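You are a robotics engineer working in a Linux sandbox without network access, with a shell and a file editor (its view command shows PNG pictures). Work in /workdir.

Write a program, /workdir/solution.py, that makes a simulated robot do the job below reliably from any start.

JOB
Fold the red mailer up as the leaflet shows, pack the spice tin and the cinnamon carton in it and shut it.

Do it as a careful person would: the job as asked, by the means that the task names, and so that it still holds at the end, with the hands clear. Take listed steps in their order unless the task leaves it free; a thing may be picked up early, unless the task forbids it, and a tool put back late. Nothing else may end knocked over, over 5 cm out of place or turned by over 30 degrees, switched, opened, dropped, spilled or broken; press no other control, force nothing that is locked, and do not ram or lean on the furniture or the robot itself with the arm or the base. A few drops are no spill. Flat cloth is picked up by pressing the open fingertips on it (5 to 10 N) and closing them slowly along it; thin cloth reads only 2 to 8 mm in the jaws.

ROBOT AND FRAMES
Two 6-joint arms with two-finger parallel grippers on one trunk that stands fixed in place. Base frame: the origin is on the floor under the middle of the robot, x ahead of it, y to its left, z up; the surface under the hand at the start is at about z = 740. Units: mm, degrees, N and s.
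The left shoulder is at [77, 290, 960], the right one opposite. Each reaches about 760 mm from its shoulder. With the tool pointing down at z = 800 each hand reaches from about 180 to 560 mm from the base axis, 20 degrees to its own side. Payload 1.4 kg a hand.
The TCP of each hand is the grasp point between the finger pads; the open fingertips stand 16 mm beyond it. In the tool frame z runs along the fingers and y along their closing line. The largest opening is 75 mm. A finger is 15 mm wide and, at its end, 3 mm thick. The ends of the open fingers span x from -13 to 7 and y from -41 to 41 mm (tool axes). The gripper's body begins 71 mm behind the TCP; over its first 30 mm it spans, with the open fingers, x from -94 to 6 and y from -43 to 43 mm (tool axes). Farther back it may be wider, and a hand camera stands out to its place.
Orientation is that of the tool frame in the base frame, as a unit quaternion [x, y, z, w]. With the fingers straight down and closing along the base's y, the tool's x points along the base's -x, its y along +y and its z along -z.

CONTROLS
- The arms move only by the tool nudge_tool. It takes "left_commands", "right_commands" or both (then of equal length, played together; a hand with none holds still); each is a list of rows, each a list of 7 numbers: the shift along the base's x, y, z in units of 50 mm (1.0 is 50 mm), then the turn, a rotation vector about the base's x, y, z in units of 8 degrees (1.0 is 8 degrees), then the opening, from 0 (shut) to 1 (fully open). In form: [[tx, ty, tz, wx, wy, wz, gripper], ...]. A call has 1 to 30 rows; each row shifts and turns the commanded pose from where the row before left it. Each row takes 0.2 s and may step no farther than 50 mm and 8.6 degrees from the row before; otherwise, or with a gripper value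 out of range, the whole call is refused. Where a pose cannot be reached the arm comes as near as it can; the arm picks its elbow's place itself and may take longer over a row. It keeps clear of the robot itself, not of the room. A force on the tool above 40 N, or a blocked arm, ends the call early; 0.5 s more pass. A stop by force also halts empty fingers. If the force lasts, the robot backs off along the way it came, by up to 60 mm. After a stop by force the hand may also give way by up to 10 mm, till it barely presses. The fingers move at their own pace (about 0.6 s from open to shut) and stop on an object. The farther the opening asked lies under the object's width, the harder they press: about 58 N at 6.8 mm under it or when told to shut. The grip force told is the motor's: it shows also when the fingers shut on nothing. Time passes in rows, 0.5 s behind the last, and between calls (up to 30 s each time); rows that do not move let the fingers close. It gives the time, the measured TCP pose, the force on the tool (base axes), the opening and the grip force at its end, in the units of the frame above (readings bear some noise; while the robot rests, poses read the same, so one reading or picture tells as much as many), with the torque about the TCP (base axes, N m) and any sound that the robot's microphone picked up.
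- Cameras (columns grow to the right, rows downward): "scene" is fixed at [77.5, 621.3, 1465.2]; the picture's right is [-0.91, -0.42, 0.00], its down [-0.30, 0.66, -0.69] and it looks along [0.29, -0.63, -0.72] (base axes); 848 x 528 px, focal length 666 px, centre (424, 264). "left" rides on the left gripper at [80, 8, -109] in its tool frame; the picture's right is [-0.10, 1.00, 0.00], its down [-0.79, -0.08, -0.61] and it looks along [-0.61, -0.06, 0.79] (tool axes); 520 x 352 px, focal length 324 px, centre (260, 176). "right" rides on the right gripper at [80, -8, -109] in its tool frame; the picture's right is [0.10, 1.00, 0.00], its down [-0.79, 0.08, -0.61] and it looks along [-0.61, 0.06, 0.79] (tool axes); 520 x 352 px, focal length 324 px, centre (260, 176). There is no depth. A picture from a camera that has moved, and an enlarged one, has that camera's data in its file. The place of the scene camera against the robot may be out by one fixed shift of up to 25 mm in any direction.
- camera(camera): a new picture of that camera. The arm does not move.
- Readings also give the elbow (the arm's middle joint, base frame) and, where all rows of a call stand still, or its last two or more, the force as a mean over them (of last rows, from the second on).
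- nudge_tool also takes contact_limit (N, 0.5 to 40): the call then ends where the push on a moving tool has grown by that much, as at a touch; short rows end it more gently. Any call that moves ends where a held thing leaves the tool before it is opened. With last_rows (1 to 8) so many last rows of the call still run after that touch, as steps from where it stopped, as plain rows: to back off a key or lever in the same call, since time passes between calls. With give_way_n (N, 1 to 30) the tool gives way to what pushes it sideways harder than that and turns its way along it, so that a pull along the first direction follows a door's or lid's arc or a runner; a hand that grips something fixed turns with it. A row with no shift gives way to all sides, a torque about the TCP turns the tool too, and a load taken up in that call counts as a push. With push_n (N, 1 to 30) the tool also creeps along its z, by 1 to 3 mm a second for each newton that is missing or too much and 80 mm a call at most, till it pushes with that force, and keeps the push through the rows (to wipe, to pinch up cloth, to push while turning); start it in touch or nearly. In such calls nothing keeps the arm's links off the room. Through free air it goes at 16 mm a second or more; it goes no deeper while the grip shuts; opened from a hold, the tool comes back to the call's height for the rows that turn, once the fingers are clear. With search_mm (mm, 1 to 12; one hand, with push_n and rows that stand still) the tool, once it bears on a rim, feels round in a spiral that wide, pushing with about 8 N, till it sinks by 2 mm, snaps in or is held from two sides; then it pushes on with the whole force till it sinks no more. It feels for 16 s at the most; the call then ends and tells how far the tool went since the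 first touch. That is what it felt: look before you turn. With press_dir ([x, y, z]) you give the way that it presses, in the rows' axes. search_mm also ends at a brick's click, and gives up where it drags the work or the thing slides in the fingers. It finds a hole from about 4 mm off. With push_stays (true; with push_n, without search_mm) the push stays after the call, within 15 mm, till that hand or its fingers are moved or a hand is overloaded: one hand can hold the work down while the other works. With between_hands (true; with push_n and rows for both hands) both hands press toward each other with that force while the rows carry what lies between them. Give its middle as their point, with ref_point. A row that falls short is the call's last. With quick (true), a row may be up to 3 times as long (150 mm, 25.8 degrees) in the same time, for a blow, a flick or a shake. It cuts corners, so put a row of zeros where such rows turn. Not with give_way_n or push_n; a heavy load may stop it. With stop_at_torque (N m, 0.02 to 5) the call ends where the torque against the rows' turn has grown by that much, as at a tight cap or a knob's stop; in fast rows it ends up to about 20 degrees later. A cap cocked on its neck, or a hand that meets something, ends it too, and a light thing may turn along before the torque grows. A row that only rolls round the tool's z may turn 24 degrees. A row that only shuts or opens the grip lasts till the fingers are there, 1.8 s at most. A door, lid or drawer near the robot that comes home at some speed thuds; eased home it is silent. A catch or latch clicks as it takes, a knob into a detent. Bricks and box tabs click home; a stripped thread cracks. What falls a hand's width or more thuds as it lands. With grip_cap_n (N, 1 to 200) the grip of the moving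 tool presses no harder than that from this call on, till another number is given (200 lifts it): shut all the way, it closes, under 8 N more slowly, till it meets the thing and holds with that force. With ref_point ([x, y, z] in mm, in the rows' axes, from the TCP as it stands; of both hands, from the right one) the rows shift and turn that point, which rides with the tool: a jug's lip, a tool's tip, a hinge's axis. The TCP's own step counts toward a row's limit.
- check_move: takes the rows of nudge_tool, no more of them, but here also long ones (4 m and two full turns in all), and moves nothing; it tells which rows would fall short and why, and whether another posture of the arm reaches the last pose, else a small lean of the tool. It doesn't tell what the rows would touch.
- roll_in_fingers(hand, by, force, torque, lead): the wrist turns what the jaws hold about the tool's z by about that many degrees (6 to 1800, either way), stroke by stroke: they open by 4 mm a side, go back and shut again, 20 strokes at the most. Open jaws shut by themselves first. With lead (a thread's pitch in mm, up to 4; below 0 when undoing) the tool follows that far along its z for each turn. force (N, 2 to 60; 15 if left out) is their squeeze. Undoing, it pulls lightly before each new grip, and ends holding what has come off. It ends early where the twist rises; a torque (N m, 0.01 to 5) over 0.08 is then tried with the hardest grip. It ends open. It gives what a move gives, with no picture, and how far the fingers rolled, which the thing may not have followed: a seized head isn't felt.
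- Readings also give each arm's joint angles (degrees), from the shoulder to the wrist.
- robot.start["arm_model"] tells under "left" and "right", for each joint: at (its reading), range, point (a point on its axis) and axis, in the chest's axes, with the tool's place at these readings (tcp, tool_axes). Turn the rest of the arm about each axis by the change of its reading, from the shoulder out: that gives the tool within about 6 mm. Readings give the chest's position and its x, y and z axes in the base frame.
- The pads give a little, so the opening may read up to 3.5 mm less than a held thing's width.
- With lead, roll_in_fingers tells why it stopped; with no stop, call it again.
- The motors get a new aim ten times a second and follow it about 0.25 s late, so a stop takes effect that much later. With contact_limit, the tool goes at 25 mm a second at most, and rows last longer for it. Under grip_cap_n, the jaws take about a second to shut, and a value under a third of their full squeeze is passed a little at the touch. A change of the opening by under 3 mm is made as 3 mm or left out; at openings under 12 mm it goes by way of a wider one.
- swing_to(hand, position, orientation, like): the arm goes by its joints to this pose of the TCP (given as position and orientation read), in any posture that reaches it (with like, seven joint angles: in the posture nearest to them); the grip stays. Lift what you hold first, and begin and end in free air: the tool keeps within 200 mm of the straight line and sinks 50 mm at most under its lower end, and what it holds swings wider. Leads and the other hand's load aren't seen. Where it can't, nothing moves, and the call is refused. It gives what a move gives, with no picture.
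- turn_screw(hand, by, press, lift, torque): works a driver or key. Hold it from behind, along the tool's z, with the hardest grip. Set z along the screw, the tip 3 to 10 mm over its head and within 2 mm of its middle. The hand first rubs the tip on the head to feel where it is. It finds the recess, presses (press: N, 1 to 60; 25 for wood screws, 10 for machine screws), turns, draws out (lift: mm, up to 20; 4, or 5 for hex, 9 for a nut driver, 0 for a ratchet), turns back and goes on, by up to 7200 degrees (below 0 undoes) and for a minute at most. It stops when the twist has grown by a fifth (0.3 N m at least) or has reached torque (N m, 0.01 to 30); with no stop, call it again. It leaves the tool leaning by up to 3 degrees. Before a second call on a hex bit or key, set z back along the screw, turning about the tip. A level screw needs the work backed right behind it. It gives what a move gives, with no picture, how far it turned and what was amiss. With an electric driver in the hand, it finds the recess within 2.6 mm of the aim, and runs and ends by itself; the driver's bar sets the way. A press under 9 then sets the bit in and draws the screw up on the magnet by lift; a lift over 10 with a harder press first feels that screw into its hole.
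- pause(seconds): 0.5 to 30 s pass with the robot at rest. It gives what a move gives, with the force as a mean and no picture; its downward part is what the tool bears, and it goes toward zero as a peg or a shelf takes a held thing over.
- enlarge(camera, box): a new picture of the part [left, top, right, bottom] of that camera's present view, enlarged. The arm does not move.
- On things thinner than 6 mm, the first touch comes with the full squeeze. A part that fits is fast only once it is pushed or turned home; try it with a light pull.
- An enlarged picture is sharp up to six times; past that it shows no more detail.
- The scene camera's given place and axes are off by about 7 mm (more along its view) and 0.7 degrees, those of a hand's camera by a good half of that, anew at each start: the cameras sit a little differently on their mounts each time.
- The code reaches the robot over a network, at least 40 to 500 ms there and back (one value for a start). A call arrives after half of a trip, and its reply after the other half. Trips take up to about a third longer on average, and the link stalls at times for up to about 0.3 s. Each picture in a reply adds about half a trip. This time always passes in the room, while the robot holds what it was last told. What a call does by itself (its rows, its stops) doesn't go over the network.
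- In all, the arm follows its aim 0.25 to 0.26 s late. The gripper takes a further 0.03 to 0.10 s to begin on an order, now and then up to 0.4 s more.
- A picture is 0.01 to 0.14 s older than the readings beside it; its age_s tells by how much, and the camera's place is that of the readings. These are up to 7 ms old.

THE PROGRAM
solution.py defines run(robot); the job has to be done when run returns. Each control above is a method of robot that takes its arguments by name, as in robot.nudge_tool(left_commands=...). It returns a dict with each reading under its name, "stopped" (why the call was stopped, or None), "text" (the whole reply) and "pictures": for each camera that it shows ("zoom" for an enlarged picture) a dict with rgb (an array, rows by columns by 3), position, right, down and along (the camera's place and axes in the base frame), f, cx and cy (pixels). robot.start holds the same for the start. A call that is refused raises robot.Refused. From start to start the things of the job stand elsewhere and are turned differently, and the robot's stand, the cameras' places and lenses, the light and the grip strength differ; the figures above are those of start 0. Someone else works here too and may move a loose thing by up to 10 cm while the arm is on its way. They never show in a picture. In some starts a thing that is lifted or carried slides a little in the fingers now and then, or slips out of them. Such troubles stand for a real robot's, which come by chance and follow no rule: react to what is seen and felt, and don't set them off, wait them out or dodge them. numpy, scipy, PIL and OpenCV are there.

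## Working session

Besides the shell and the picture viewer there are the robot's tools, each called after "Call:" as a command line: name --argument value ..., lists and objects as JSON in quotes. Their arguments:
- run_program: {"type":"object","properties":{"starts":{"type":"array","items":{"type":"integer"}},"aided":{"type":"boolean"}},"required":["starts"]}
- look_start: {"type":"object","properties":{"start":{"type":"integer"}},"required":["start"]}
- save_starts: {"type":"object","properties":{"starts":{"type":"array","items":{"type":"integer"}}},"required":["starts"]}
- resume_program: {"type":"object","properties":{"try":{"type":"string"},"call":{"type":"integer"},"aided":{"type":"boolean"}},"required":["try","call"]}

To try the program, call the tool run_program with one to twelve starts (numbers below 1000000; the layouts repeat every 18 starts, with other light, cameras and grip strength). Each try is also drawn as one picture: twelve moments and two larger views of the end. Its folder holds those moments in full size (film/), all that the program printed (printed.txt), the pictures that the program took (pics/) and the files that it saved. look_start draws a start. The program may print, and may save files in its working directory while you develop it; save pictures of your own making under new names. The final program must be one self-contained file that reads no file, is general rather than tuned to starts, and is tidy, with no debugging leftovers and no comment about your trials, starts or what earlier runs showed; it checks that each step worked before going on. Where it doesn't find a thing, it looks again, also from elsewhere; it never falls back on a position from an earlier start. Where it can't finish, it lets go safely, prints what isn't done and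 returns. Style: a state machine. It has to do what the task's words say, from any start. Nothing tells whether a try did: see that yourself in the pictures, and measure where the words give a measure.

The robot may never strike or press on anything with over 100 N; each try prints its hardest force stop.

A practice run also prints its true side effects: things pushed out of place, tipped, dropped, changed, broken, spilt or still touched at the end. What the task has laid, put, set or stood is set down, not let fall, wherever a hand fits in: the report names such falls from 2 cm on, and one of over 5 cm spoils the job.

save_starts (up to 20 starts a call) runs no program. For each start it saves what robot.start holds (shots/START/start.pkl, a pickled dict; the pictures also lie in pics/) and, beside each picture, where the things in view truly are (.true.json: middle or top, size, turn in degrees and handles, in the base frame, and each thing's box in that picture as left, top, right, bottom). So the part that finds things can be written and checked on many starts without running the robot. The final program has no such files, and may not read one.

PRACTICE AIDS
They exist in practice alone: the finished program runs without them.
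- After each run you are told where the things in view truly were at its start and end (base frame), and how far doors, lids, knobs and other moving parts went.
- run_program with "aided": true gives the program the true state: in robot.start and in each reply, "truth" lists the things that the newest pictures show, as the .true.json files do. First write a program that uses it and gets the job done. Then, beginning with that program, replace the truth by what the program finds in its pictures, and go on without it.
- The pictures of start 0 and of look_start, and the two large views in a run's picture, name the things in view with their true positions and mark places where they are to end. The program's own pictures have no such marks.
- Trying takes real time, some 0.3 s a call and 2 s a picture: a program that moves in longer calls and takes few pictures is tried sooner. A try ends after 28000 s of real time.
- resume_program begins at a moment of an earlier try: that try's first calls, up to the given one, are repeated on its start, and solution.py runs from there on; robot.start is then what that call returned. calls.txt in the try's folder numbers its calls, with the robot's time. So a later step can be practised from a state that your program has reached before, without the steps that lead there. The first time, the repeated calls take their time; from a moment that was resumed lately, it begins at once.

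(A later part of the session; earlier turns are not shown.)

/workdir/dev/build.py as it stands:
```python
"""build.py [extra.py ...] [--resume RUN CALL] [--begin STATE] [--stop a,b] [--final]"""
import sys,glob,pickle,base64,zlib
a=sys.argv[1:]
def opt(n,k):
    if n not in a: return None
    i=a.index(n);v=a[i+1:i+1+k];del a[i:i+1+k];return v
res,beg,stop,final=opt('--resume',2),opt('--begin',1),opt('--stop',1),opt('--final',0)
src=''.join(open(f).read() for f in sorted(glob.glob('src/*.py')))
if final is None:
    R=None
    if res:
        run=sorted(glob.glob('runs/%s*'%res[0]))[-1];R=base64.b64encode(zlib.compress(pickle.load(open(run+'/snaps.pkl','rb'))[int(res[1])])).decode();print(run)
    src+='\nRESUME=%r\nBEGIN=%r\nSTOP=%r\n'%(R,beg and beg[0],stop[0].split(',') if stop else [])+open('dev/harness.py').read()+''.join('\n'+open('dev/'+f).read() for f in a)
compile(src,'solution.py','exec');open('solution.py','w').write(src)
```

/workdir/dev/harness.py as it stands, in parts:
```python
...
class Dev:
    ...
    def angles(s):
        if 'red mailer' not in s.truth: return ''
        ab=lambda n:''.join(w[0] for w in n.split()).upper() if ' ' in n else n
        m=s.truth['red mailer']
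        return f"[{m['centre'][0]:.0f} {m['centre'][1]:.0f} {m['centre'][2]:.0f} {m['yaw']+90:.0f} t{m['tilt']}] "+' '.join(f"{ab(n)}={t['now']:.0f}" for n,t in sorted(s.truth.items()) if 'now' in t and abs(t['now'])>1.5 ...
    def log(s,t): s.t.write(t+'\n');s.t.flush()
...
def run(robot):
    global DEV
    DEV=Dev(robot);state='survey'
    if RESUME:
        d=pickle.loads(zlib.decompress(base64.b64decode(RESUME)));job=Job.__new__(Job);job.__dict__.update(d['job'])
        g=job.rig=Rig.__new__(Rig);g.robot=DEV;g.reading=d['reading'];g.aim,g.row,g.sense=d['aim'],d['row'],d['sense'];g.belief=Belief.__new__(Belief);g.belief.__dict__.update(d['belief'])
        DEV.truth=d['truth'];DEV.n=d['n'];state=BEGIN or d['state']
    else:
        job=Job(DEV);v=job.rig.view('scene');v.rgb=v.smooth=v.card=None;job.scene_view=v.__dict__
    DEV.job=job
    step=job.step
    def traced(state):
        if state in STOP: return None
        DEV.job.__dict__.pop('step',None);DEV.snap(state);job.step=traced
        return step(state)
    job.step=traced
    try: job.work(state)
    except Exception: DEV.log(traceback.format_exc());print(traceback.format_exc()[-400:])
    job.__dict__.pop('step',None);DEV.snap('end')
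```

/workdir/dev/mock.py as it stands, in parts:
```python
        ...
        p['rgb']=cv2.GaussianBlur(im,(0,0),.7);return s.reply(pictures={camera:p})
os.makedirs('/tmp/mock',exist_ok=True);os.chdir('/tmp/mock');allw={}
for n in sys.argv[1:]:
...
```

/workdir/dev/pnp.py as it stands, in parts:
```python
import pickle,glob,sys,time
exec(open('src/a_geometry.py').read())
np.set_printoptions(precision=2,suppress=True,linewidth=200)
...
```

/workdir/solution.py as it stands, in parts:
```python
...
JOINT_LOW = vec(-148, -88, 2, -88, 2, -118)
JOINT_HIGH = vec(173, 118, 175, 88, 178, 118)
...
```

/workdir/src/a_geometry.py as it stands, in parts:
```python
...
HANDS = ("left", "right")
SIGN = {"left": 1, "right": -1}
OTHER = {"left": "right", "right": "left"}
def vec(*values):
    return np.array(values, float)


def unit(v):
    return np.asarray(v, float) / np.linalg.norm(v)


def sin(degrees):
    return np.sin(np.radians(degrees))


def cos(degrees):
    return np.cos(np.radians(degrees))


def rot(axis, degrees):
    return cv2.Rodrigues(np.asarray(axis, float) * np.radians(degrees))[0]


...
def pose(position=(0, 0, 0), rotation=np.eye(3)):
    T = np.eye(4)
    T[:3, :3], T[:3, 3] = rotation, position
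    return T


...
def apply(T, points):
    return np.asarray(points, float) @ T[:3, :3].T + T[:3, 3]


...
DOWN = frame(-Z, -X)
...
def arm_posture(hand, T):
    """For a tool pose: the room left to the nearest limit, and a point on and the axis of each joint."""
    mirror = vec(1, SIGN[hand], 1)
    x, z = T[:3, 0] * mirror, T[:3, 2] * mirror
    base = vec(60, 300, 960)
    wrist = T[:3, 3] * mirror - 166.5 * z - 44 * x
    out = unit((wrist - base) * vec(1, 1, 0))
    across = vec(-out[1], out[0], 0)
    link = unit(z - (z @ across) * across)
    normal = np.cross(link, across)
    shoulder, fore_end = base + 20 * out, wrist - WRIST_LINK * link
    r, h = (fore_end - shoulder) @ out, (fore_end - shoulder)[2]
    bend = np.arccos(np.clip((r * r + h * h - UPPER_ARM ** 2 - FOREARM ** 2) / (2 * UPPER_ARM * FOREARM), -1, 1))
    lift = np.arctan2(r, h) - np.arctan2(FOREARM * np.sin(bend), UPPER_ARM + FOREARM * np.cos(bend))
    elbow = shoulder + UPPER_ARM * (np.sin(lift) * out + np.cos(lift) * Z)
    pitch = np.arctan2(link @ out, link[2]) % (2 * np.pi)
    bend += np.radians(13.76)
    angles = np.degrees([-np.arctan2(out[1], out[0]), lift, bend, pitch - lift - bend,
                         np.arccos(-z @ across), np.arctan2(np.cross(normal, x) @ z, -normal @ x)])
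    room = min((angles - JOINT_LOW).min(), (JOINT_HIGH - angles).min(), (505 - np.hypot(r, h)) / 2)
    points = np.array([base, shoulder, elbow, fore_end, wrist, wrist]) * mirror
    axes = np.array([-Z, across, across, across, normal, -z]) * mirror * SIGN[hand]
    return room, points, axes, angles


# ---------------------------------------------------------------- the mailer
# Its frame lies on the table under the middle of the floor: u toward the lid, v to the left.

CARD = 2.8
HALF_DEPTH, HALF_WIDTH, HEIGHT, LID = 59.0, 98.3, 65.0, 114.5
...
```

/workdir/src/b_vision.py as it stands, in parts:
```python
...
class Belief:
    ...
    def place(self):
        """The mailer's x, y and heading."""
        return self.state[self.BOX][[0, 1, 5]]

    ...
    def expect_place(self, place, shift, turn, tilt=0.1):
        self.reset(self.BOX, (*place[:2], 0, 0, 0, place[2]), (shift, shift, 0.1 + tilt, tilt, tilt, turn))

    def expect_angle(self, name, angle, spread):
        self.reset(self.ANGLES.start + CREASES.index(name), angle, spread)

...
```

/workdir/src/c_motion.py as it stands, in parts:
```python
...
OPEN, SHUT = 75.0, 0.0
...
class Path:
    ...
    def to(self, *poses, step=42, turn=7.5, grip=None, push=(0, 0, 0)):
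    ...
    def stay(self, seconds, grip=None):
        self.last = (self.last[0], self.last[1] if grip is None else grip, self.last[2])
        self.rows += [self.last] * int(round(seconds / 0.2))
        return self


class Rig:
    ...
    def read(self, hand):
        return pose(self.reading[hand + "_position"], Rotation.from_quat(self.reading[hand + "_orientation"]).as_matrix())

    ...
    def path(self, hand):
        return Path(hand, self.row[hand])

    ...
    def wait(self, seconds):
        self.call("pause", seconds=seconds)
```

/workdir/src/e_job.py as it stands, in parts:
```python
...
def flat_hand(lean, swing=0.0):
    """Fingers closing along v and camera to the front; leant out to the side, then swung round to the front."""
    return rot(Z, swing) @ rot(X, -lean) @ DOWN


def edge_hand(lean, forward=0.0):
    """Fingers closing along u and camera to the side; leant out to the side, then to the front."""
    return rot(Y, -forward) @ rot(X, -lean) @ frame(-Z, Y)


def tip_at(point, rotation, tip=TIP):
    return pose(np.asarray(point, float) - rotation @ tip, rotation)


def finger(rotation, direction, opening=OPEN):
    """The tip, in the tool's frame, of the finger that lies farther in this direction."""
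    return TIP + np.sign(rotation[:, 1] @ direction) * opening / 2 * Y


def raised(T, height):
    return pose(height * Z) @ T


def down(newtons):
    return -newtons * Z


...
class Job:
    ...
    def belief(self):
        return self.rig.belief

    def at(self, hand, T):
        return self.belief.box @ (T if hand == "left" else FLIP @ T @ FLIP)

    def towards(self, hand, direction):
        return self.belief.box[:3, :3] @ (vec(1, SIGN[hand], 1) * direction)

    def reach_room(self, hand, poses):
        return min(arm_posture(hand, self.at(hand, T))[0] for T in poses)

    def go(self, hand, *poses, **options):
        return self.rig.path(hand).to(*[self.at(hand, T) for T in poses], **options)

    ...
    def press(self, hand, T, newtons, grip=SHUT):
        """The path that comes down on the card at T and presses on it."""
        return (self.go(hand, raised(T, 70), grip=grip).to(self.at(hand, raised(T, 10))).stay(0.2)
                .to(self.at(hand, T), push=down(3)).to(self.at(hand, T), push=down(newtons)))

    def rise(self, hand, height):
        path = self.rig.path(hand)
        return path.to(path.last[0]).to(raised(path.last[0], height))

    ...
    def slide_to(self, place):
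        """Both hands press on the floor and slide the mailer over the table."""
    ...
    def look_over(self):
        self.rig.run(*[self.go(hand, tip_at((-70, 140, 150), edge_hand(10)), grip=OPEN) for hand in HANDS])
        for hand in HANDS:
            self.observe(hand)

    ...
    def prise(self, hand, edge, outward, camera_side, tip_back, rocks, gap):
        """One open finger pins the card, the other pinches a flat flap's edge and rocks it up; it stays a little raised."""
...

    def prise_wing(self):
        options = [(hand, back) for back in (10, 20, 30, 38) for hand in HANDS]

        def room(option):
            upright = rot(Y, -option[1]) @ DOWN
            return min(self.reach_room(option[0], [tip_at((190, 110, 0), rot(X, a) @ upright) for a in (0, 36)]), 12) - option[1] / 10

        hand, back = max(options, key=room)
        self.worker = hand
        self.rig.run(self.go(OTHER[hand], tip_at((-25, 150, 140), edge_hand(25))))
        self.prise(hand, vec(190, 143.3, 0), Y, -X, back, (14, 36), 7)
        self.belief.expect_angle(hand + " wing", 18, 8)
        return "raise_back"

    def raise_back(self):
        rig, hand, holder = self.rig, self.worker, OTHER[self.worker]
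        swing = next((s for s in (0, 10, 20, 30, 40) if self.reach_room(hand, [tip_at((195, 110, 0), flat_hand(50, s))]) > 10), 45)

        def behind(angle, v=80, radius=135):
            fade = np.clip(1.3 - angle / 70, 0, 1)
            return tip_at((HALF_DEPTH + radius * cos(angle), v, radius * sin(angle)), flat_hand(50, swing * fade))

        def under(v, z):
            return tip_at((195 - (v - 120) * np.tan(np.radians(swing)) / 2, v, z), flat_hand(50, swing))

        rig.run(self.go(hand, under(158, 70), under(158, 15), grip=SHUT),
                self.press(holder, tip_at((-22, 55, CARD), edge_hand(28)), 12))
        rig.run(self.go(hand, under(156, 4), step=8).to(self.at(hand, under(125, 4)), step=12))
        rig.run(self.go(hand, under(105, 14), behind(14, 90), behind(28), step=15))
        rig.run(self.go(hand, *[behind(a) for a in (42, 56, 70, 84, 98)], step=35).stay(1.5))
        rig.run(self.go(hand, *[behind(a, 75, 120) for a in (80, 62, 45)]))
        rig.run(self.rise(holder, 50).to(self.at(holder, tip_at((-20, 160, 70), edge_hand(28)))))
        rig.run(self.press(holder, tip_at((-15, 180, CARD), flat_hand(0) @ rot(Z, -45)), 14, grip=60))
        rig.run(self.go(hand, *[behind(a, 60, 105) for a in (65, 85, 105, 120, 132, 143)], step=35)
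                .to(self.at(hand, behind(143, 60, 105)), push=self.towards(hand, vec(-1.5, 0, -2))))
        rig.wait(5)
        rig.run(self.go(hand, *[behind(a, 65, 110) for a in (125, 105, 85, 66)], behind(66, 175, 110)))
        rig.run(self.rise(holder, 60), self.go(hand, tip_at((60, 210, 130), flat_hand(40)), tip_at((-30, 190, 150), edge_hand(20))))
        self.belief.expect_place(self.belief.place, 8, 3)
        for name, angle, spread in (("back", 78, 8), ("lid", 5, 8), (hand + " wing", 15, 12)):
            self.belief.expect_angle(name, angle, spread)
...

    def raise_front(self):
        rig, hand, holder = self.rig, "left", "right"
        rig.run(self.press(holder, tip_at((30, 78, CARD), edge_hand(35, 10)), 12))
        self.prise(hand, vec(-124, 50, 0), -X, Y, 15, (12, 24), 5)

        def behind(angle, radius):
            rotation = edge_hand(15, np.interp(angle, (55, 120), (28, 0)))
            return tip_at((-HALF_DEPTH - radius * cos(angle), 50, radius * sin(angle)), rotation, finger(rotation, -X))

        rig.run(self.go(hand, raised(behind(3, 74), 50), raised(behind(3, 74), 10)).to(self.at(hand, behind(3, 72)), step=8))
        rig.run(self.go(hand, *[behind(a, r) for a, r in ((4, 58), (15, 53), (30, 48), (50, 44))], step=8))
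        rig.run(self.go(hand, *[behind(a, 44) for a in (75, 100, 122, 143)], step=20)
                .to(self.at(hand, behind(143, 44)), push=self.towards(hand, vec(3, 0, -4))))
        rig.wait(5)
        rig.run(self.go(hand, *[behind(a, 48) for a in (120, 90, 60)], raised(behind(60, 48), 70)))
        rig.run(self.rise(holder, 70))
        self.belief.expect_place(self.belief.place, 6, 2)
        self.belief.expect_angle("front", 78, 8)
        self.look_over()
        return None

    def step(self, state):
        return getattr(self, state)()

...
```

```bash
cd /workdir && python3 - <<'E'
import re
p='src/a_geometry.py';s=open(p).read()
s=s.replace('''# ---------------------------------------------------------------- the mailer
''','''HULL = np.array([(x, side * y, z) for side in (1, -1)
                 for x, y, z in ((98, 20, -103), (98, 20, -131), (-94, 43, -54), (-94, 43, -101),
                                 (6, 43, -71), (-74, 25, -195), (-14, 25, -195))])
TRUNK_FRONT, TRUNK_TOP = 150.0, 880.0


def room(hand, T):
    """How far a tool pose keeps from the arm's limits (degrees) and from the trunk's plate (2 mm to a degree)."""
    hull = apply(T, HULL)
    return min(arm_posture(hand, T)[0], np.maximum(hull[:, 0] - TRUNK_FRONT, hull[:, 2] - TRUNK_TOP).min() / 2)


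# ---------------------------------------------------------------- the mailer
''')
s=s.replace("    room = min((angles","    spare = min((angles").replace("    return room, points, axes, angles","    return spare, points, axes, angles")
open(p,'w').write(s)
p='src/e_job.py';s=open(p).read()
s=s.replace('''    def reach_room(self, hand, poses):
        return min(arm_posture(hand, self.at(hand, T))[0] for T in poses)
''','''    def room(self, hand, poses):
        return min(room(hand, self.at(hand, T)) for T in poses)
''')
a=s.index('    def prise_wing(self):');b=s.index('    def raise_front(self):')
s=s[:a]+'''    def prise_wing(self):
        def merit(option):
            upright = rot(Y, -option[1]) @ DOWN
            poses = [tip_at((190, 110, z), rot(X, a) @ upright) for a, z in ((0, 0), (36, 20), (0, 90))]
            return min(self.room(option[0], poses), 12) - option[1] / 10

        hand, back = max(((hand, back) for back in (10, 20, 30, 38) for hand in HANDS), key=merit)
        self.worker = hand
        self.rig.run(self.go(OTHER[hand], tip_at((-10, 130, 140), edge_hand(25))))
        self.prise(hand, vec(190, 143.3, 0), Y, -X, back, (14, 36), 7)
        self.belief.expect_angle(hand + " wing", 18, 8)
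        return "raise_back"

    def raise_back(self):
        rig, hand, holder = self.rig, self.worker, OTHER[self.worker]
        swing = next((s for s in (0, 10, 20, 30, 40) if self.room(hand, [tip_at((195, 110, 0), flat_hand(50, s))]) > 10), 45)

        def behind(angle, v=80, radius=135):
            fade = np.clip(1.3 - angle / 70, 0, 1)
            return tip_at((HALF_DEPTH + radius * cos(angle), v, radius * sin(angle)), flat_hand(50, swing * fade))

        def under(v, z):
            return tip_at((195 - (v - 120) * np.tan(np.radians(swing)) / 2, v, z), flat_hand(50, swing))

        rig.run(self.go(hand, under(158, 70), under(158, 15), grip=SHUT),
                self.press(holder, tip_at((-22, 55, CARD), edge_hand(28)), 12))
        rig.run(self.go(hand, under(156, 4), step=8).to(self.at(hand, under(125, 4)), step=12))
        rig.run(self.go(hand, under(105, 14), behind(14, 90), behind(28), step=15))
        rig.run(self.go(hand, *[behind(a) for a in (42, 56, 70, 84, 98)], step=35).stay(1.5))
        rig.run(self.go(hand, *[behind(a, 75, 120) for a in (80, 62, 42)], behind(42, 180, 120)))
        rig.run(self.rise(holder, 60), self.go(hand, tip_at((110, 200, 140), flat_hand(40)), tip_at((0, 170, 150), edge_hand(20))))
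        self.belief.expect_place(self.belief.place, 8, 3)
        for name, angle, spread in (("back", 50, 10), ("lid", 5, 8), (hand + " wing", 15, 12)):
            self.belief.expect_angle(name, angle, spread)
        self.look_over()
        return "centre"

    def centre(self):
        self.slide_to(self.bench)
        return "crease_back"

    def crease_back(self):
        rig, hand, holder = self.rig, "left", "right"

        def behind(angle, v=60, radius=100):
            return tip_at((HALF_DEPTH + radius * cos(angle), v, radius * sin(angle)), flat_hand(50))

        start = self.belief.angles["back"] - 16
        rig.run(self.go(hand, tip_at((40, 190, 140), flat_hand(30)), behind(start, 180), grip=SHUT),
                self.press(holder, tip_at((-10, 185, CARD), rot(Z, -45) @ flat_hand(0)), 14, grip=60))
        rig.run(self.go(hand, behind(start), *[behind(a) for a in (65, 85, 105, 120, 132, 143)], step=35)
                .to(self.at(hand, behind(143)), push=self.towards(hand, vec(-1.5, 0, -2))))
        rig.wait(5)
        rig.run(self.go(hand, *[behind(a, 65, 105) for a in (125, 105, 85, 66)], behind(66, 180, 105)))
        rig.run(self.rise(holder, 60), self.go(hand, tip_at((60, 210, 130), flat_hand(40)), tip_at((-30, 190, 150), edge_hand(20))))
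        self.belief.expect_place(self.belief.place, 8, 3)
        for name, angle, spread in (("back", 78, 8), ("lid", 8, 8)):
            self.belief.expect_angle(name, angle, spread)
        self.look_over()
        return "raise_front"

'''+s[b:]
open(p,'w').write(s)
E
python3 dev/build.py && time python3 dev/mock.py $(seq 0 17) 2>&1 | tail -50
```

```text
start 10 ^^^^^^^^^^^^^^^^^^^^^^^^^^^^^^^^^^^^^^^^^^^^^^^^^^^^^^^^^^^^
  File "/workdir/solution.py", line 570, in run
    plans = {hand: self.aims(hand, rows[hand]) for hand in rows}
                   ~~~~~~~~~^^^^^^^^^^^^^^^^^^
  File "/workdir/solution.py", line 562, in aims
    raise Snag(f"the {hand} hand cannot reach {np.round(goal[:3, 3])}")
sol.Snag: the right hand cannot reach [ 504. -188.  831.]

32s 17 calls 4 pics
start 11 ^^^^^^^^^^^^^^^^^^^^^^^^^^^^^^^^^^^^^^^^^^^^^^^^^^^^^^^^^^^^^^^^
  File "/workdir/solution.py", line 570, in run
    plans = {hand: self.aims(hand, rows[hand]) for hand in rows}
                   ~~~~~~~~~^^^^^^^^^^^^^^^^^^
  File "/workdir/solution.py", line 562, in aims
    raise Snag(f"the {hand} hand cannot reach {np.round(goal[:3, 3])}")
sol.Snag: the left hand cannot reach [505. 284. 877.]

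36s 18 calls 4 pics
start 12 114s 56 calls 15 pics
start 13 ^^^^^^^^^^^^^^^^^^^^^^^^^^^^^^^^^^^^^^^^^^^^^^^^^^^^^^^^^^^^^^^^
  File "/workdir/solution.py", line 570, in run
    plans = {hand: self.aims(hand, rows[hand]) for hand in rows}
                   ~~~~~~~~~^^^^^^^^^^^^^^^^^^
  File "/workdir/solution.py", line 562, in aims
    raise Snag(f"the {hand} hand cannot reach {np.round(goal[:3, 3])}")
sol.Snag: the left hand cannot reach [529.  94. 881.]

39s 20 calls 6 pics
start 14 107s 52 calls 13 pics
start 15 105s 52 calls 13 pics
start 16 108s 52 calls 13 pics
start 17 ^^^^^^^^^^^^^^^^^^^^^^^^^^^^^^^^^^^^^^^^^^^^^^^^^^^^^^^^^^^^
  File "/workdir/solution.py", line 570, in run
    plans = {hand: self.aims(hand, rows[hand]) for hand in rows}
                   ~~~~~~~~~^^^^^^^^^^^^^^^^^^
  File "/workdir/solution.py", line 562, in aims
    raise Snag(f"the {hand} hand cannot reach {np.round(goal[:3, 3])}")
sol.Snag: the right hand cannot reach [ 476. -377.  892.]

35s 18 calls 4 pics
raise_front hands 0:23@46 1:23@46 2:24@46 3:24@46 7:24@46 8:22@46 9:21@46 12:24@50 14:23@46
raise_front/prise hands 0:13@43 1:14@43 2:14@43 3:14@43 7:14@43 8:12@43 9:10@43 12:14@47 14:14@43
raise_back right cinnamon carton 1:8@15
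raise_back left spice tin 2:7@15 3:10@15 4:11@19 11:10@15
crease_back left leaflet 2:-43@27 8:-32@27 16:-10@27
raise_back left plate 10:-3@14
crease_back left reach 12:-0@31
prise_wing/prise left reach 13:-0@15
prise_wing hands 16:9@5 17:13@5
centre/slide_to left plate 16:9@23
real	1m5.498s
user	1m1.954s
sys	0m7.495s
```

```bash
cd /workdir && sed -i 's/print(traceback.format_exc()\[-400:\])/print(traceback.format_exc().strip().splitlines()[-1][:160], "in", [f.name for f in traceback.extract_tb(sys.exc_info()[2])][3:])/' dev/harness.py && cat > dev/mk2.sh <<'E'
#!/bin/bash
# parallel mock on all (or given) starts
cd /workdir; S=(${@:-$(seq 0 17)}); h=$(( (${#S[@]}+1)/2 ))
OMP_NUM_THREADS=1 MOCKDIR=/tmp/mock python3 dev/mock.py ${S[@]:0:$h} > /tmp/m1.txt 2>&1 &
OMP_NUM_THREADS=1 MOCKDIR=/tmp/mock2 python3 dev/mock.py ${S[@]:$h} > /tmp/m2.txt 2>&1; wait
cat /tmp/m1.txt /tmp/m2.txt | python3 -c "
import sys,re,collections
d=collections.OrderedDict();ok=[]
for l in sys.stdin:
    l=l.rstrip()
    m=re.match(r'start (\d+) (\d+)s',l)
    if m: ok.append(m[1]+':'+m[2]+'s');continue
    m=re.match(r'(\D+?) (\d+:-?\d+@.*)',l)
    if m: d.setdefault(m[1],[]).extend(m[2].split())
    elif not re.match(r'\d+s \d+ calls',l): print(l)
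print(*ok)
for k,v in d.items(): print(k,*sorted(v,key=lambda x:float(x.split(':')[1].split('@')[0]))[:5],'(%d)'%len(v))
"
E
chmod +x dev/mk2.sh; sed -i "s#os.makedirs('/tmp/mock',exist_ok=True);os.chdir('/tmp/mock')#D=os.environ.get('MOCKDIR','/tmp/mock');os.makedirs(D,exist_ok=True);os.chdir(D)#" dev/mock.py; python3 dev/build.py; time dev/mk2.sh
```

```text
start 4 sol.Snag: the left hand cannot reach [544. 193. 807.] in ['step', 'crease_back', 'run', 'aims']
start 5 sol.Snag: the left hand cannot reach [472. 240. 892.] in ['step', 'raise_back', 'run', 'aims']
start 6 sol.Snag: the left hand cannot reach [472. 218. 892.] in ['step', 'raise_back', 'run', 'aims']
start 10 sol.Snag: the right hand cannot reach [ 504. -188.  831.] in ['step', 'raise_back', 'run', 'aims']
start 11 sol.Snag: the left hand cannot reach [505. 284. 877.] in ['step', 'raise_back', 'run', 'aims']
start 13 sol.Snag: the left hand cannot reach [529.  94. 881.] in ['step', 'raise_back', 'run', 'aims']
start 17 sol.Snag: the right hand cannot reach [ 476. -377.  892.] in ['step', 'raise_back', 'run', 'aims']
0:105s 1:107s 2:106s 3:105s 7:106s 8:106s 9:106s 12:114s 14:107s 15:105s 16:108s
raise_front hands 9:21@46 8:22@46 0:23@46 1:23@46 14:23@46 (11)
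raise_front/prise hands 9:10@43 8:12@43 0:13@43 15:13@43 16:13@43 (11)
raise_back right cinnamon carton 1:8@15 (1)
raise_back left spice tin 2:7@15 3:10@15 11:10@15 4:11@19 (4)
crease_back left leaflet 2:-43@27 8:-32@27 16:-10@27 (3)
raise_back left plate 10:-3@14 (1)
crease_back left reach 12:-0@31 (1)
prise_wing/prise left reach 13:-0@15 (1)
prise_wing hands 16:9@5 17:13@5 (2)
centre/slide_to left plate 16:9@23 (1)
real	0m30.621s
user	0m53.601s
sys	0m5.748s
```

```bash
cd /workdir && cat > dev/w.py <<'E'
import sys;sys.dont_write_bytecode=True
G={'__name__':'sol'};exec(compile(open('/workdir/solution.py').read(),'/workdir/solution.py','exec'),G);globals().update({k:v for k,v in G.items() if not k.startswith('__')})
def lim(T):
    r,_,_,a=arm_posture('left',T);m=np.minimum(a-JOINT_LOW,JOINT_HIGH-a)
    return '%4.0f%s'%(r,'R' if r<m.min()-1e-6 else 'abcdef'[m.argmin()])
def table(name,R,z,ys=(-50,50,150,250,350),xs=range(280,621,40)):
    print(name,'z',z,' x:',list(xs))
    for y in ys: print('  y%4d'%y,*[lim(tip_at((x,y,740+z),R)) for x in xs])
E
python3 - <<'E'
exec(open('/workdir/dev/w.py').read())
for n,R in (('flat50',flat_hand(50)),('flat50 s25',flat_hand(50,25)),('flat50 fwd20',rot(Y,-20)@flat_hand(50))):
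    for z in (10,100): table(n,R,z,ys=(50,150,250))
E
```

```text
flat50 z 10  x: [280, 320, 360, 400, 440, 480, 520, 560, 600]
  y  50   36c   42e   41e   41e   40e   33R   12R   -8R  -28R
  y 150   37c   38e   38e   38e   38e   30R   10R  -10R  -30R
  y 250   41e   41e   40e   40e   34d   17R   -2R  -21R  -41R
flat50 z 100  x: [280, 320, 360, 400, 440, 480, 520, 560, 600]
  y  50   38c   42e   41e   41e   40e   30R   10R  -10R  -30R
  y 150   38e   38e   38e   38e   38e   28R    8R  -12R  -32R
  y 250   35d   33d   31d   27d   22d   14d   -4R  -23R  -43R
flat50 s25 z 10  x: [280, 320, 360, 400, 440, 480, 520, 560, 600]
  y  50   18c   26c   36c   45c   53e   52e   51e   37R   17R
  y 150   15c   24c   34c   44c   44e   44e   44e   38R   18R
  y 250   28c   36c   38e   39e   39e   39e   40e   26R    7R
flat50 s25 z 100  x: [280, 320, 360, 400, 440, 480, 520, 560, 600]
  y  50   18c   27c   36c   46c   53e   52e   51e   35R   16R
  y 150   18c   26c   36c   44e   44e   44e   44e   36R   16R
  y 250   31c   38e   38e   39e   39e   39e   40e   24R    5R
flat50 fwd20 z 10  x: [280, 320, 360, 400, 440, 480, 520, 560, 600]
  y  50   22c   32c   41c   47e   46e   45e   44e   24R    4R
  y 150   21c   31c   39e   39e   39e   38e   38e   24R    4R
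  y 250   34c   35e   35e   35e   35e   35e   31R   12R   -7R
flat50 fwd20 z 100  x: [280, 320, 360, 400, 440, 480, 520, 560, 600]
  y  50   24c   33c   43c   47e   46e   45e   42R   22R    2R
  y 150   24c   33c   39e   39e   39e   38e   38e   21R    1R
  y 250   36e   35e   35e   35e   35e   35e   27R    9R  -10R
```

```bash
cd /workdir && python3 - <<'E'
p='src/e_job.py';s=open(p).read()
a=s.index('    def prise_wing(self):');b=s.index('    def step(self')
s=s[:a]+'''    def prise_wing(self):
        def merit(option):
            upright = rot(Y, -option[1]) @ DOWN
            poses = [tip_at((190, 110, z), rot(X, a) @ upright) for a, z in ((0, 0), (36, 20), (0, 110))]
            return min(self.room(option[0], poses), 12) - option[1] / 10

        hand, back = max(((hand, back) for back in (10, 20, 30, 38, 44) for hand in HANDS), key=merit)
        self.worker = hand
        self.rig.run(*[self.go(side, tip_at((-10, 130, 150), self.unturned(side) @ edge_hand(15))) for side in HANDS])
        self.prise(hand, vec(190, 143.3, 0), Y, -X, back, (14, 36), 7)
        self.belief.expect_angle(hand + " wing", 18, 8)
        return "raise_back"

    def raise_back(self):
        rig, hand, holder = self.rig, self.worker, OTHER[self.worker]
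        swing = next((s for s in (10, 20, 30, 40) if self.room(hand, [tip_at((195, 110, 0), flat_hand(50, s))]) > 14), 45)

        def behind(angle, v=80, radius=135):
            return tip_at((HALF_DEPTH + radius * cos(angle), v, radius * sin(angle)), flat_hand(50, min(swing, 60 - angle / 2)))

        def under(v, z):
            return tip_at((195 - (v - 120) * np.tan(np.radians(swing)) / 2, v, z), flat_hand(50, swing))

        rig.run(self.go(hand, under(158, 70), under(158, 15), grip=SHUT),
                self.press(holder, tip_at((-25, 55, CARD), self.unturned(holder) @ edge_hand(28)), 12))
        rig.run(self.go(hand, under(156, 4), step=8).to(self.at(hand, under(125, 4)), step=12))
        rig.run(self.go(hand, under(105, 14), behind(14, 90), behind(28), step=15))
        rig.run(self.go(hand, *[behind(a) for a in (42, 56, 68, 80, 92)], step=35).stay(1.5))
        rig.run(self.go(hand, *[behind(a, 80, 120) for a in (76, 58, 38)], behind(38, 180, 120)))
        rig.run(self.rise(holder, 60), self.go(hand, tip_at((90, 200, 140), flat_hand(40, swing)), tip_at((0, 170, 150), edge_hand(20))))
        self.belief.expect_place(self.belief.place, 8, 3)
        for name, angle, spread in (("back", 48, 10), ("lid", 5, 8), (hand + " wing", 15, 12)):
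            self.belief.expect_angle(name, angle, spread)
        self.look_over()
        return "centre"

    def centre(self):
        self.worker = "left" if self.belief.place[2] < 0 else "right"
        self.slide_to(self.bench)
        return "crease_back"

    def crease_back(self):
        rig, hand, holder = self.rig, self.worker, OTHER[self.worker]

        def behind(angle, v=65, radius=100):
            return tip_at((HALF_DEPTH + radius * cos(angle), v, radius * sin(angle)), flat_hand(50, np.interp(angle, (40, 90), (22, 5))))

        start = self.belief.angles["back"] - 16
        rig.run(self.go(hand, tip_at((40, 190, 140), flat_hand(30, 10)), behind(start, 175), grip=SHUT),
                self.press(holder, tip_at((-10, 185, CARD), rot(Z, -45) @ flat_hand(0)), 14, grip=60))
        rig.run(self.go(hand, behind(start), *[behind(a) for a in (65, 85, 105, 120, 132, 143)], step=35)
                .to(self.at(hand, behind(143)), push=self.towards(hand, vec(-1.5, 0, -2))))
        rig.wait(5)
        rig.run(self.go(hand, *[behind(a, 65, 105) for a in (125, 105, 85, 66)], behind(66, 180, 105)))
        rig.run(self.rise(holder, 60), self.go(hand, tip_at((60, 210, 130), flat_hand(40, 10)), tip_at((-30, 190, 150), edge_hand(20))))
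        self.belief.expect_place(self.belief.place, 8, 3)
        for name, angle, spread in (("back", 78, 8), ("lid", 8, 8)):
            self.belief.expect_angle(name, angle, spread)
        self.look_over()
        return "raise_front"

    def raise_front(self):
        rig, hand, holder = self.rig, "left", "right"
        rig.run(self.press(holder, tip_at((30, 80, CARD), edge_hand(35, 10)), 12))
        self.prise(hand, vec(-124, 65, 0), -X, Y, 15, (12, 24), 5)

        def behind(angle, radius):
            rotation = edge_hand(15, np.interp(angle, (55, 120), (28, 0)))
            return tip_at((-HALF_DEPTH - radius * cos(angle), 65, radius * sin(angle)), rotation, finger(rotation, -X))

        rig.run(self.go(hand, raised(behind(3, 74), 50), raised(behind(3, 74), 10)).to(self.at(hand, behind(3, 72)), step=8))
        rig.run(self.go(hand, *[behind(a, r) for a, r in ((4, 58), (15, 53), (30, 48), (50, 44))], step=8))
        rig.run(self.go(hand, *[behind(a, 44) for a in (75, 100, 122, 143)], step=20)
                .to(self.at(hand, behind(143, 44)), push=self.towards(hand, vec(3, 0, -4))))
        rig.wait(5)
        rig.run(self.go(hand, *[behind(a, 48) for a in (120, 90, 60)], raised(behind(60, 48), 70)))
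        rig.run(self.rise(holder, 70))
        self.belief.expect_place(self.belief.place, 6, 2)
        self.belief.expect_angle("front", 78, 8)
        self.look_over()
        return None

'''+s[b:]
s=s.replace('''    def go(self, hand, *poses''','''    def unturned(self, hand):
        """The turn that takes most of the mailer's heading out of a hand's pose."""
        return rot(Z, -0.6 * SIGN[hand] * self.belief.place[2])

    def go(self, hand, *poses''')
s=s.replace("tip_at((-70, 140, 150), edge_hand(10)), grip=OPEN)","tip_at((-60, 140, 150), self.unturned(hand) @ edge_hand(10)), grip=OPEN)")
open(p,'w').write(s)
E
python3 dev/build.py; dev/mk2.sh
```

```text
0:107s 1:109s 2:108s 3:107s 4:114s 5:109s 6:109s 7:108s 8:108s 9:108s 10:109s 11:110s 12:114s 13:116s 14:109s 15:107s 16:110s 17:109s
raise_back right cinnamon carton 1:7@15 (1)
raise_back left spice tin 2:7@15 11:9@15 3:10@15 4:11@19 (4)
raise_back right reach 10:5@19 (1)
raise_back/look_over left plate 10:-8@20 (1)
centre/slide_to hands 10:8@23 (1)
```

Call:
run_program --starts '[0,15]' --aided true

```text
start 0: the program ran to its end; ended at 50 s after 23 calls; force stops 1, the hardest at 40 N; side effects: parcel is still touched; picture: runs/017_start0/film.png
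truly, at the start (base frame, mm): red mailer middle [329.0, -13.0, 741.0], turned -80.0 degrees; spice tin middle [394.0, 370.0, 750.0], turned -121.0 degrees; red mailer inside top [333.0, -12.0, 743.0], turned -80.0 degrees; cinnamon carton middle [460.0, -387.0, 750.0], turned -71.0 degrees; red mailer left outer wall middle [307.0, 116.0, 741.0], turned to -0.0 degrees (shut 90.0, open 0.0); red mailer left wall top middle [301.0, 152.0, 741.0], turned to 0.0 degrees (shut 90.0, open 0.0); red mailer left inner wall middle [295.0, 186.0, 741.0], turned to 0.0 degrees (shut 90.0, open 0.0); red mailer left back ear middle [398.0, 122.0, 741.0], turned to 0.0 degrees (shut 90.0, open 0.0); red mailer left front ear middle [220.0, 92.0, 741.0], turned to -0.0 degrees (shut 90.0, open 0.0); red mailer right outer wall middle [351.0, -142.0, 741.0], turned to -0.0 degrees (shut 90.0, open 0.0); red mailer right front ear middle [260.0, -148.0, 741.0], turned to -0.0 degrees (shut 90.0, open 0.0); red mailer right wall top middle [357.0, -177.0, 741.0], turned to 0.0 degrees (shut 90.0, open 0.0); red mailer right inner wall middle [363.0, -212.0, 741.0], turned to 0.0 degrees (shut 90.0, open 0.0); red mailer front wall middle [239.0, -28.0, 741.0], turned to 0.0 degrees (shut 90.0, open 0.0); red mailer back wall middle [420.0, 2.0, 741.0], turned to -0.0 degrees (shut 90.0, open 0.0); red mailer right back ear middle [438.0, -117.0, 741.0], turned to 0.0 degrees (shut 90.0, open 0.0)
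truly, at the end (base frame, mm): red mailer middle [338.0, -9.0, 741.0], turned -78.0 degrees; spice tin middle [394.0, 370.0, 750.0], turned -121.0 degrees; red mailer left outer wall middle [310.0, 119.0, 742.0], turned to 0.2 degrees (shut 90.0, open 0.0); red mailer right outer wall middle [365.0, -137.0, 742.0], turned to 0.2 degrees (shut 90.0, open 0.0); red mailer right front ear middle [275.0, -146.0, 742.0], turned to 0.3 degrees (shut 90.0, open 0.0); red mailer left wall top middle [303.0, 155.0, 742.0], turned to -0.0 degrees (shut 90.0, open 0.0); red mailer right wall top middle [373.0, -172.0, 742.0], turned to -0.0 degrees (shut 90.0, open 0.0); red mailer left front ear middle [224.0, 91.0, 742.0], turned to 0.2 degrees (shut 90.0, open 0.0); red mailer left back ear middle [401.0, 129.0, 742.0], turned to 0.2 degrees (shut 90.0, open 0.0); red mailer front wall middle [249.0, -28.0, 742.0], turned to 0.2 degrees (shut 90.0, open 0.0); red mailer right back ear middle [451.0, -108.0, 742.0], turned to 0.2 degrees (shut 90.0, open 0.0); red mailer left inner wall middle [295.0, 189.0, 742.0], turned to -0.0 degrees (shut 90.0, open 0.0); red mailer right inner wall middle [380.0, -206.0, 742.0], turned to -0.0 degrees (shut 90.0, open 0.0); red mailer back wall middle [427.0, 11.0, 742.0], turned to 0.0 degrees (shut 90.0, open 0.0); red mailer left lid wing middle [492.0, 138.0, 742.0], turned to 0.1 degrees (shut 90.0, open 0.0); red mailer right lid wing middle [538.0, -75.0, 756.0], turned to 35.5 degrees (shut 90.0, open 0.0)
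truly, parts that move: red mailer left outer wall turns from 90 (shut) to 0 (open) degrees: -0 at the start, -0 to 0.2 on the way, 0.2 at the end; red mailer left wall top turns from 90 (shut) to 0 (open) degrees: 0 at the start, 0 to 0 on the way, -0 at the end; red mailer left inner wall turns from 90 (shut) to 0 (open) degrees: 0 at the start, 0 to 0 on the way, -0 at the end; red mailer left back ear turns from 90 (shut) to 0 (open) degrees: 0 at the start, 0 to 0.2 on the way, 0.2 at the end; red mailer left front ear turns from 90 (shut) to 0 (open) degrees: -0 at the start, -0 to 0.2 on the way, 0.2 at the end; red mailer right outer wall turns from 90 (shut) to 0 (open) degrees: -0 at the start, -0 to 0.2 on the way, 0.2 at the end; red mailer right front ear turns from 90 (shut) to 0 (open) degrees: -0 at the start, -0 to 0.3 on the way, 0.3 at the end; red mailer right wall top turns from 90 (shut) to 0 (open) degrees: 0 at the start, 0 to 0 on the way, -0 at the end
<run_path>.Snag: a move ended early: stopped in row 17 (right hand): the force on the tool passed its limit at 40 N (the readings are from after the stop); the  in ['step', 'centre', 'slide_to', 'run']

start 15: the program ran to its end; ended at 50 s after 23 calls; force stops 1, the hardest at 40 N; side effects: parcel is still touched; picture: runs/017_start15/film.png
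truly, at the start (base frame, mm): red mailer middle [335.0, 3.0, 741.0], turned -110.0 degrees; spice tin middle [456.0, 318.0, 750.0], turned 62.0 degrees; red mailer inside top [339.0, 2.0, 743.0], turned -110.0 degrees; cinnamon carton middle [412.0, -337.0, 750.0], turned 138.0 degrees; red mailer right outer wall middle [290.0, -120.0, 741.0], turned to -0.0 degrees (shut 90.0, open 0.0); red mailer left front ear middle [293.0, 148.0, 741.0], turned to -0.0 degrees (shut 90.0, open 0.0); red mailer right wall top middle [277.0, -153.0, 741.0], turned to 0.0 degrees (shut 90.0, open 0.0); red mailer right back ear middle [378.0, -142.0, 741.0], turned to 0.0 degrees (shut 90.0, open 0.0); red mailer left outer wall middle [381.0, 126.0, 741.0], turned to -0.0 degrees (shut 90.0, open 0.0); red mailer right inner wall middle [265.0, -186.0, 741.0], turned to 0.0 degrees (shut 90.0, open 0.0); red mailer left wall top middle [393.0, 160.0, 741.0], turned to 0.0 degrees (shut 90.0, open 0.0); red mailer right front ear middle [209.0, -79.0, 741.0], turned to -0.0 degrees (shut 90.0, open 0.0); red mailer front wall middle [250.0, 35.0, 741.0], turned to 0.0 degrees (shut 90.0, open 0.0); red mailer left inner wall middle [405.0, 193.0, 741.0], turned to 0.0 degrees (shut 90.0, open 0.0); red mailer back wall middle [421.0, -28.0, 741.0], turned to -0.0 degrees (shut 90.0, open 0.0); red mailer right lid wing middle [467.0, -164.0, 741.0], turned to 0.0 degrees (shut 90.0, open 0.0)
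truly, at the end (base frame, mm): red mailer middle [343.0, 4.0, 741.0], turned -106.0 degrees; spice tin middle [456.0, 318.0, 750.0], turned 62.0 degrees; red mailer inside top [347.0, 3.0, 743.0], turned -106.0 degrees; cinnamon carton middle [412.0, -337.0, 750.0], turned 138.0 degrees; red mailer right outer wall middle [307.0, -122.0, 742.0], turned to 0.1 degrees (shut 90.0, open 0.0); red mailer left outer wall middle [380.0, 130.0, 742.0], turned to 0.1 degrees (shut 90.0, open 0.0); red mailer left front ear middle [291.0, 145.0, 742.0], turned to 0.1 degrees (shut 90.0, open 0.0); red mailer right wall top middle [297.0, -156.0, 742.0], turned to -0.0 degrees (shut 90.0, open 0.0); red mailer left wall top middle [390.0, 164.0, 742.0], turned to -0.0 degrees (shut 90.0, open 0.0); red mailer right front ear middle [223.0, -87.0, 742.0], turned to 0.2 degrees (shut 90.0, open 0.0); red mailer right back ear middle [396.0, -138.0, 742.0], turned to 0.2 degrees (shut 90.0, open 0.0); red mailer front wall middle [256.0, 29.0, 742.0], turned to 0.3 degrees (shut 90.0, open 0.0); red mailer left back ear middle [464.0, 95.0, 742.0], turned to 0.1 degrees (shut 90.0, open 0.0); red mailer back wall middle [431.0, -22.0, 742.0], turned to 0.1 degrees (shut 90.0, open 0.0); red mailer right inner wall middle [287.0, -190.0, 742.0], turned to -0.0 degrees (shut 90.0, open 0.0); red mailer left inner wall middle [400.0, 198.0, 742.0], turned to -0.0 degrees (shut 90.0, open 0.0)
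truly, parts that move: red mailer right outer wall turns from 90 (shut) to 0 (open) degrees: -0 at the start, -0 to 0.1 on the way, 0.1 at the end; red mailer left front ear turns from 90 (shut) to 0 (open) degrees: -0 at the start, -0 to 0.1 on the way, 0.1 at the end; red mailer right wall top turns from 90 (shut) to 0 (open) degrees: 0 at the start, 0 to 0 on the way, -0 at the end; red mailer right back ear turns from 90 (shut) to 0 (open) degrees: 0 at the start, 0 to 0.2 on the way, 0.2 at the end; red mailer left outer wall turns from 90 (shut) to 0 (open) degrees: -0 at the start, -0 to 0.1 on the way, 0.1 at the end; red mailer right inner wall turns from 90 (shut) to 0 (open) degrees: 0 at the start, 0 to 0 on the way, -0 at the end; red mailer left wall top turns from 90 (shut) to 0 (open) degrees: 0 at the start, 0 to 0 on the way, -0 at the end; red mailer right front ear turns from 90 (shut) to 0 (open) degrees: -0 at the start, -0 to 0.2 on the way, 0.2 at the end
<run_path>.Snag: a move ended early: stopped in row 17 (left hand): the force on the tool passed its limit at 40 N (the readings are from after the stop); the c in ['step', 'centre', 'slide_to', 'run']
```

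```bash
cd /workdir && cut -c1-230 runs/017_start0/trace.txt | grep -v "^  File\|^    [a-z~^]*[.(^~]" | head -40;  sed -n '14,34p' runs/017_start15/trace.txt | cut -c1-200
```

```text
--- survey @0
  1   1.1 survey l:[337 139 242] lag[1 1 2] F[-4  0 -2] w75 r:[ 337 -139  243] lag[ 1 -1  1] F[-4 -2 -3] w75 [329 -13 741 10 t0] 
  2   0.0 camera left 
  3   0.0 camera right 
  4   0.0 camera scene 
    fit 0.98/158 [327.7 -17.4   7.7] 
    fit 0.99/159 [333.2 -17.    9. ] 
    fit 0.81/231 [333.  -17.    9.3] 
--- draw_near @4
--- prise_wing @4
  5   7.8 prise_wing l:[-10 132 150] lag[ 0 -2  0] F[ 3 -2  1] w75 r:[ -11 -129  150] lag[ 1 -1  0] F[5 3 1] w75 [329 -13 741 10 t0] 
  6  11.4 prise r:[ 189 -112   63] lag[ 1 -1 -2] F[1 0 2] w75 [329 -13 741 10 t0] 
  7   0.0 camera right 
    fit 0.95/53 [332.7 -16.2   9.4] 
  8  12.9 prise r:[ 189 -113   15] lag[ 1  0 -1] F[0 0 2] w75 [329 -13 741 10 t0] 
  9  17.2 prise r:[ 188 -105   11] lag[ 2 -2  0] F[-7 -2 14] w54 [331 -14 742 10 t0] RLW=3
 10  18.8 prise r:[ 189 -116   15] lag[ 2  4 -3] F[-1 -1 10] w75 [331 -14 742 10 t0] RLW=3
 11  22.9 prise r:[ 190 -104   21] lag[1 3 0] F[-6 -5 13] w54 [331 -13 742 10 t0] RLW=9
 12  24.5 prise r:[ 190 -114   29] lag[ 1  9 -4] F[-1 -1  9] w74 [331 -13 742 10 t0] RLW=9
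 13  27.0 prise r:[ 187 -113   69] lag[3 0 3] F[ 5  1 -1] w75 [330 -13 742 10 t0] RLW=9
--- raise_back @13
 14  29.9 raise_back l:[-29  59   5] lag[ 4 -4 -2] F[-1  3 18] w0 r:[ 187 -157   15] lag[ 1 -1  0] F[0 0 0] w0 [330 -13 741 10 t0] RLW=9
 15  31.6 raise_back r:[ 196 -134    4] lag[-2  9  0] F[-2 -2  1] w0 [331 -12 741 11 t0] RLW=11
 16  33.8 raise_back r:[182 -90  51] lag[-4 10 12] F[ 5 -3 -3] w0 [334 -10 741 13 t0] RLW=75 TF=-2
 17  37.2 raise_back r:[ 54 -79 130] lag[ 1 -1  4] F[ 3 -1 -2] w0 [334 -11 741 13 t0] RLW=36 TF=-2
 18  39.1 raise_back r:[ 156 -181   72] lag[-2  1  2] F[-8  3  2] w0 [334 -11 741 13 t0] RLW=36 TF=-2
 19  43.6 raise_back l:[-25  53  62] lag[0 2 1] F[ 1 -1 -2] w0 r:[  -1 -170  150] lag[1 0 0] F[4 0 1] w0 [334 -11 741 13 t0] RLW=36 TF=-2
 20  44.9 look_over l:[-62 142 149] lag[ 2 -2  1] F[ 1  0 -2] w75 r:[ -60 -141  149] lag[0 1 1] F[2 1 1] w75 [334 -11 741 13 t0] RLW=36 TF=-2
 21   0.0 camera left 
    fit 0.88/105 [334.1 -20.6  12.4] b=49 l=5 rw=15
 22   0.0 camera right 
    fit 0.82/117 [334.6 -16.8  12.8] b=50 l=5 rw=15
--- centre @22
 23  49.8 slide_to l:[-7 75  8] lag[65 -1 25] F[ 0 -1  1] w0 r:[-13 -65   8] lag[41  6 25] F[1 0 1] w0 <stopped:stopped in row 17 (right hand): the force on the tool passed its limit at 40 N (the readings are from after the stop);
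Traceback (most recent call last):
--- raise_back @13
 14  29.9 raise_back l:[-30  57   5] lag[ 5 -2 -2] F[-1  1 16] w0 r:[ 192 -158   16] lag[ 0  0 -1] F[-1  0  2] w0 [336 3 741 -20 t0] RLW=13
 15  31.6 raise_back r:[ 197 -130    3] lag[-3  5  1] F[-3 -3  3] w0 [337 3 741 -19 t0] RLW=14
 16  33.8 raise_back r:[187 -91  53] lag[-9 11 10] F[ 5 -1 -3] w0 [341 4 741 -17 t0] BW=9 lid=5 RLW=60
 17  37.1 raise_back r:[ 54 -81 132] lag[1 1 2] F[3 1 0] w0 [342 4 741 -16 t0] lid=5 RLW=34
 18  39.1 raise_back r:[ 153 -181   73] lag[1 1 1] F[ 2  0 -2] w0 [342 4 741 -16 t0] lid=5 RLW=34
 19  43.3 raise_back l:[-25  56  63] lag[ 0 -1 -1] F[ 0  0 -2] w0 r:[   1 -170  150] lag[-1  0  0] F[2 4 2] w0 [342 4 742 -16 t0] lid=5 RLW=34
 20  44.6 look_over l:[-60 139 150] lag[0 1 0] F[ 1 -1 -2] w75 r:[ -61 -141  150] lag[1 1 0] F[-1 -4 -2] w75 [342 4 742 -16 t0] lid=5 RLW=34
 21   0.0 camera left 
    fit 0.78/116 [338.    1.2 -17.2] b=51 l=5 rw=15
 22   0.0 camera right 
    fit 0.94/90 [335.5   1.5 -17.3] b=51 l=5 rw=15
--- centre @22
 23  49.5 slide_to l:[-10  69   7] lag[28  6 26] F[1 0 0] w0 r:[ -8 -72   9] lag[66 17 23] F[1 2 1] w0 <stopped:stopped in row 17 (left hand): the force on the tool passed its limit at 40 N (the readi
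```

View /workdir/runs/017_start0/film.png

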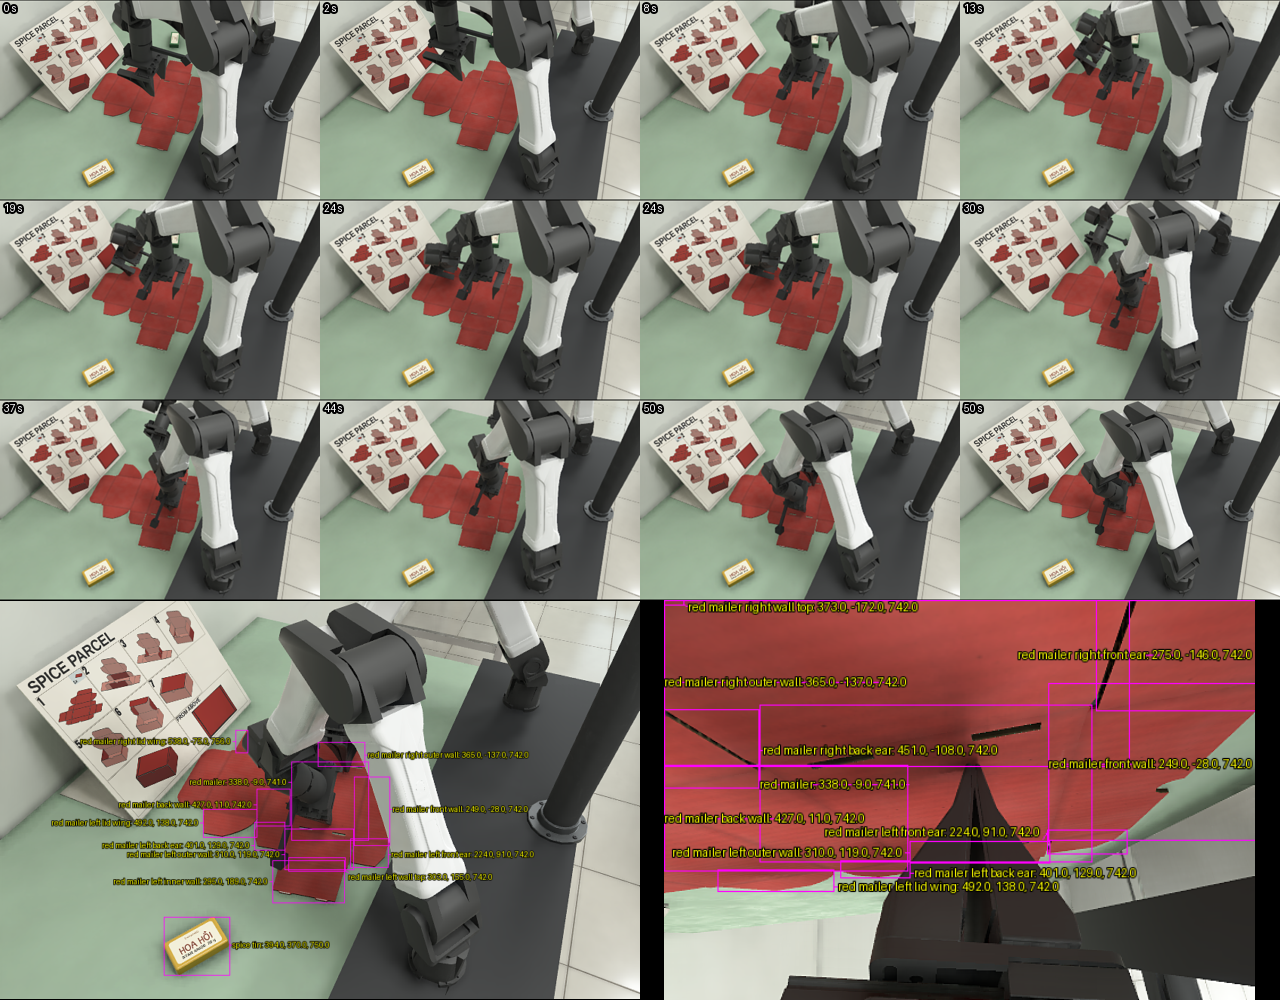

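```bash
cd /workdir && cat > dev/x2.py <<'E'
def xdrag(self):
    rig=self.rig
    spot=tip_at((-5,68,CARD),edge_hand(33))
    def drag(d,N,mu,**o):
        DEV.log(f'drag {d} N={N} mu={mu} {o}')
        d=vec(*d,0);f=down(N)+mu*N*unit(d)
        T={h:self.at(h,spot) for h in HANDS}
        rig.run(*[rig.path(h).to(raised(T[h],60),grip=SHUT).to(raised(T[h],10)).stay(.2).to(T[h],push=down(N)).stay(.4) for h in HANDS])
        for k in (1,2,3):
            rig.run(*[rig.path(h).to(pose(d*k/3)@T[h],step=5,push=f) for h in HANDS],**o)
        rig.run(*[rig.path(h).to(raised(pose(d)@T[h],60)) for h in HANDS])
        m=DEV.truth['red mailer'];self.belief.expect_place((m['centre'][0]+3,m['centre'][1]-3,m['yaw']+90),1,1)
    drag((-30,0),4,.6);drag((30,0),4,.6);drag((0,30),4,.6);drag((-20,-20),2,.8);drag((20,0),2,1)
Job.xdrag=xdrag
E
python3 dev/build.py x2.py --resume 017_start0 4 --begin xdrag
```

```text
runs/017_start0
```

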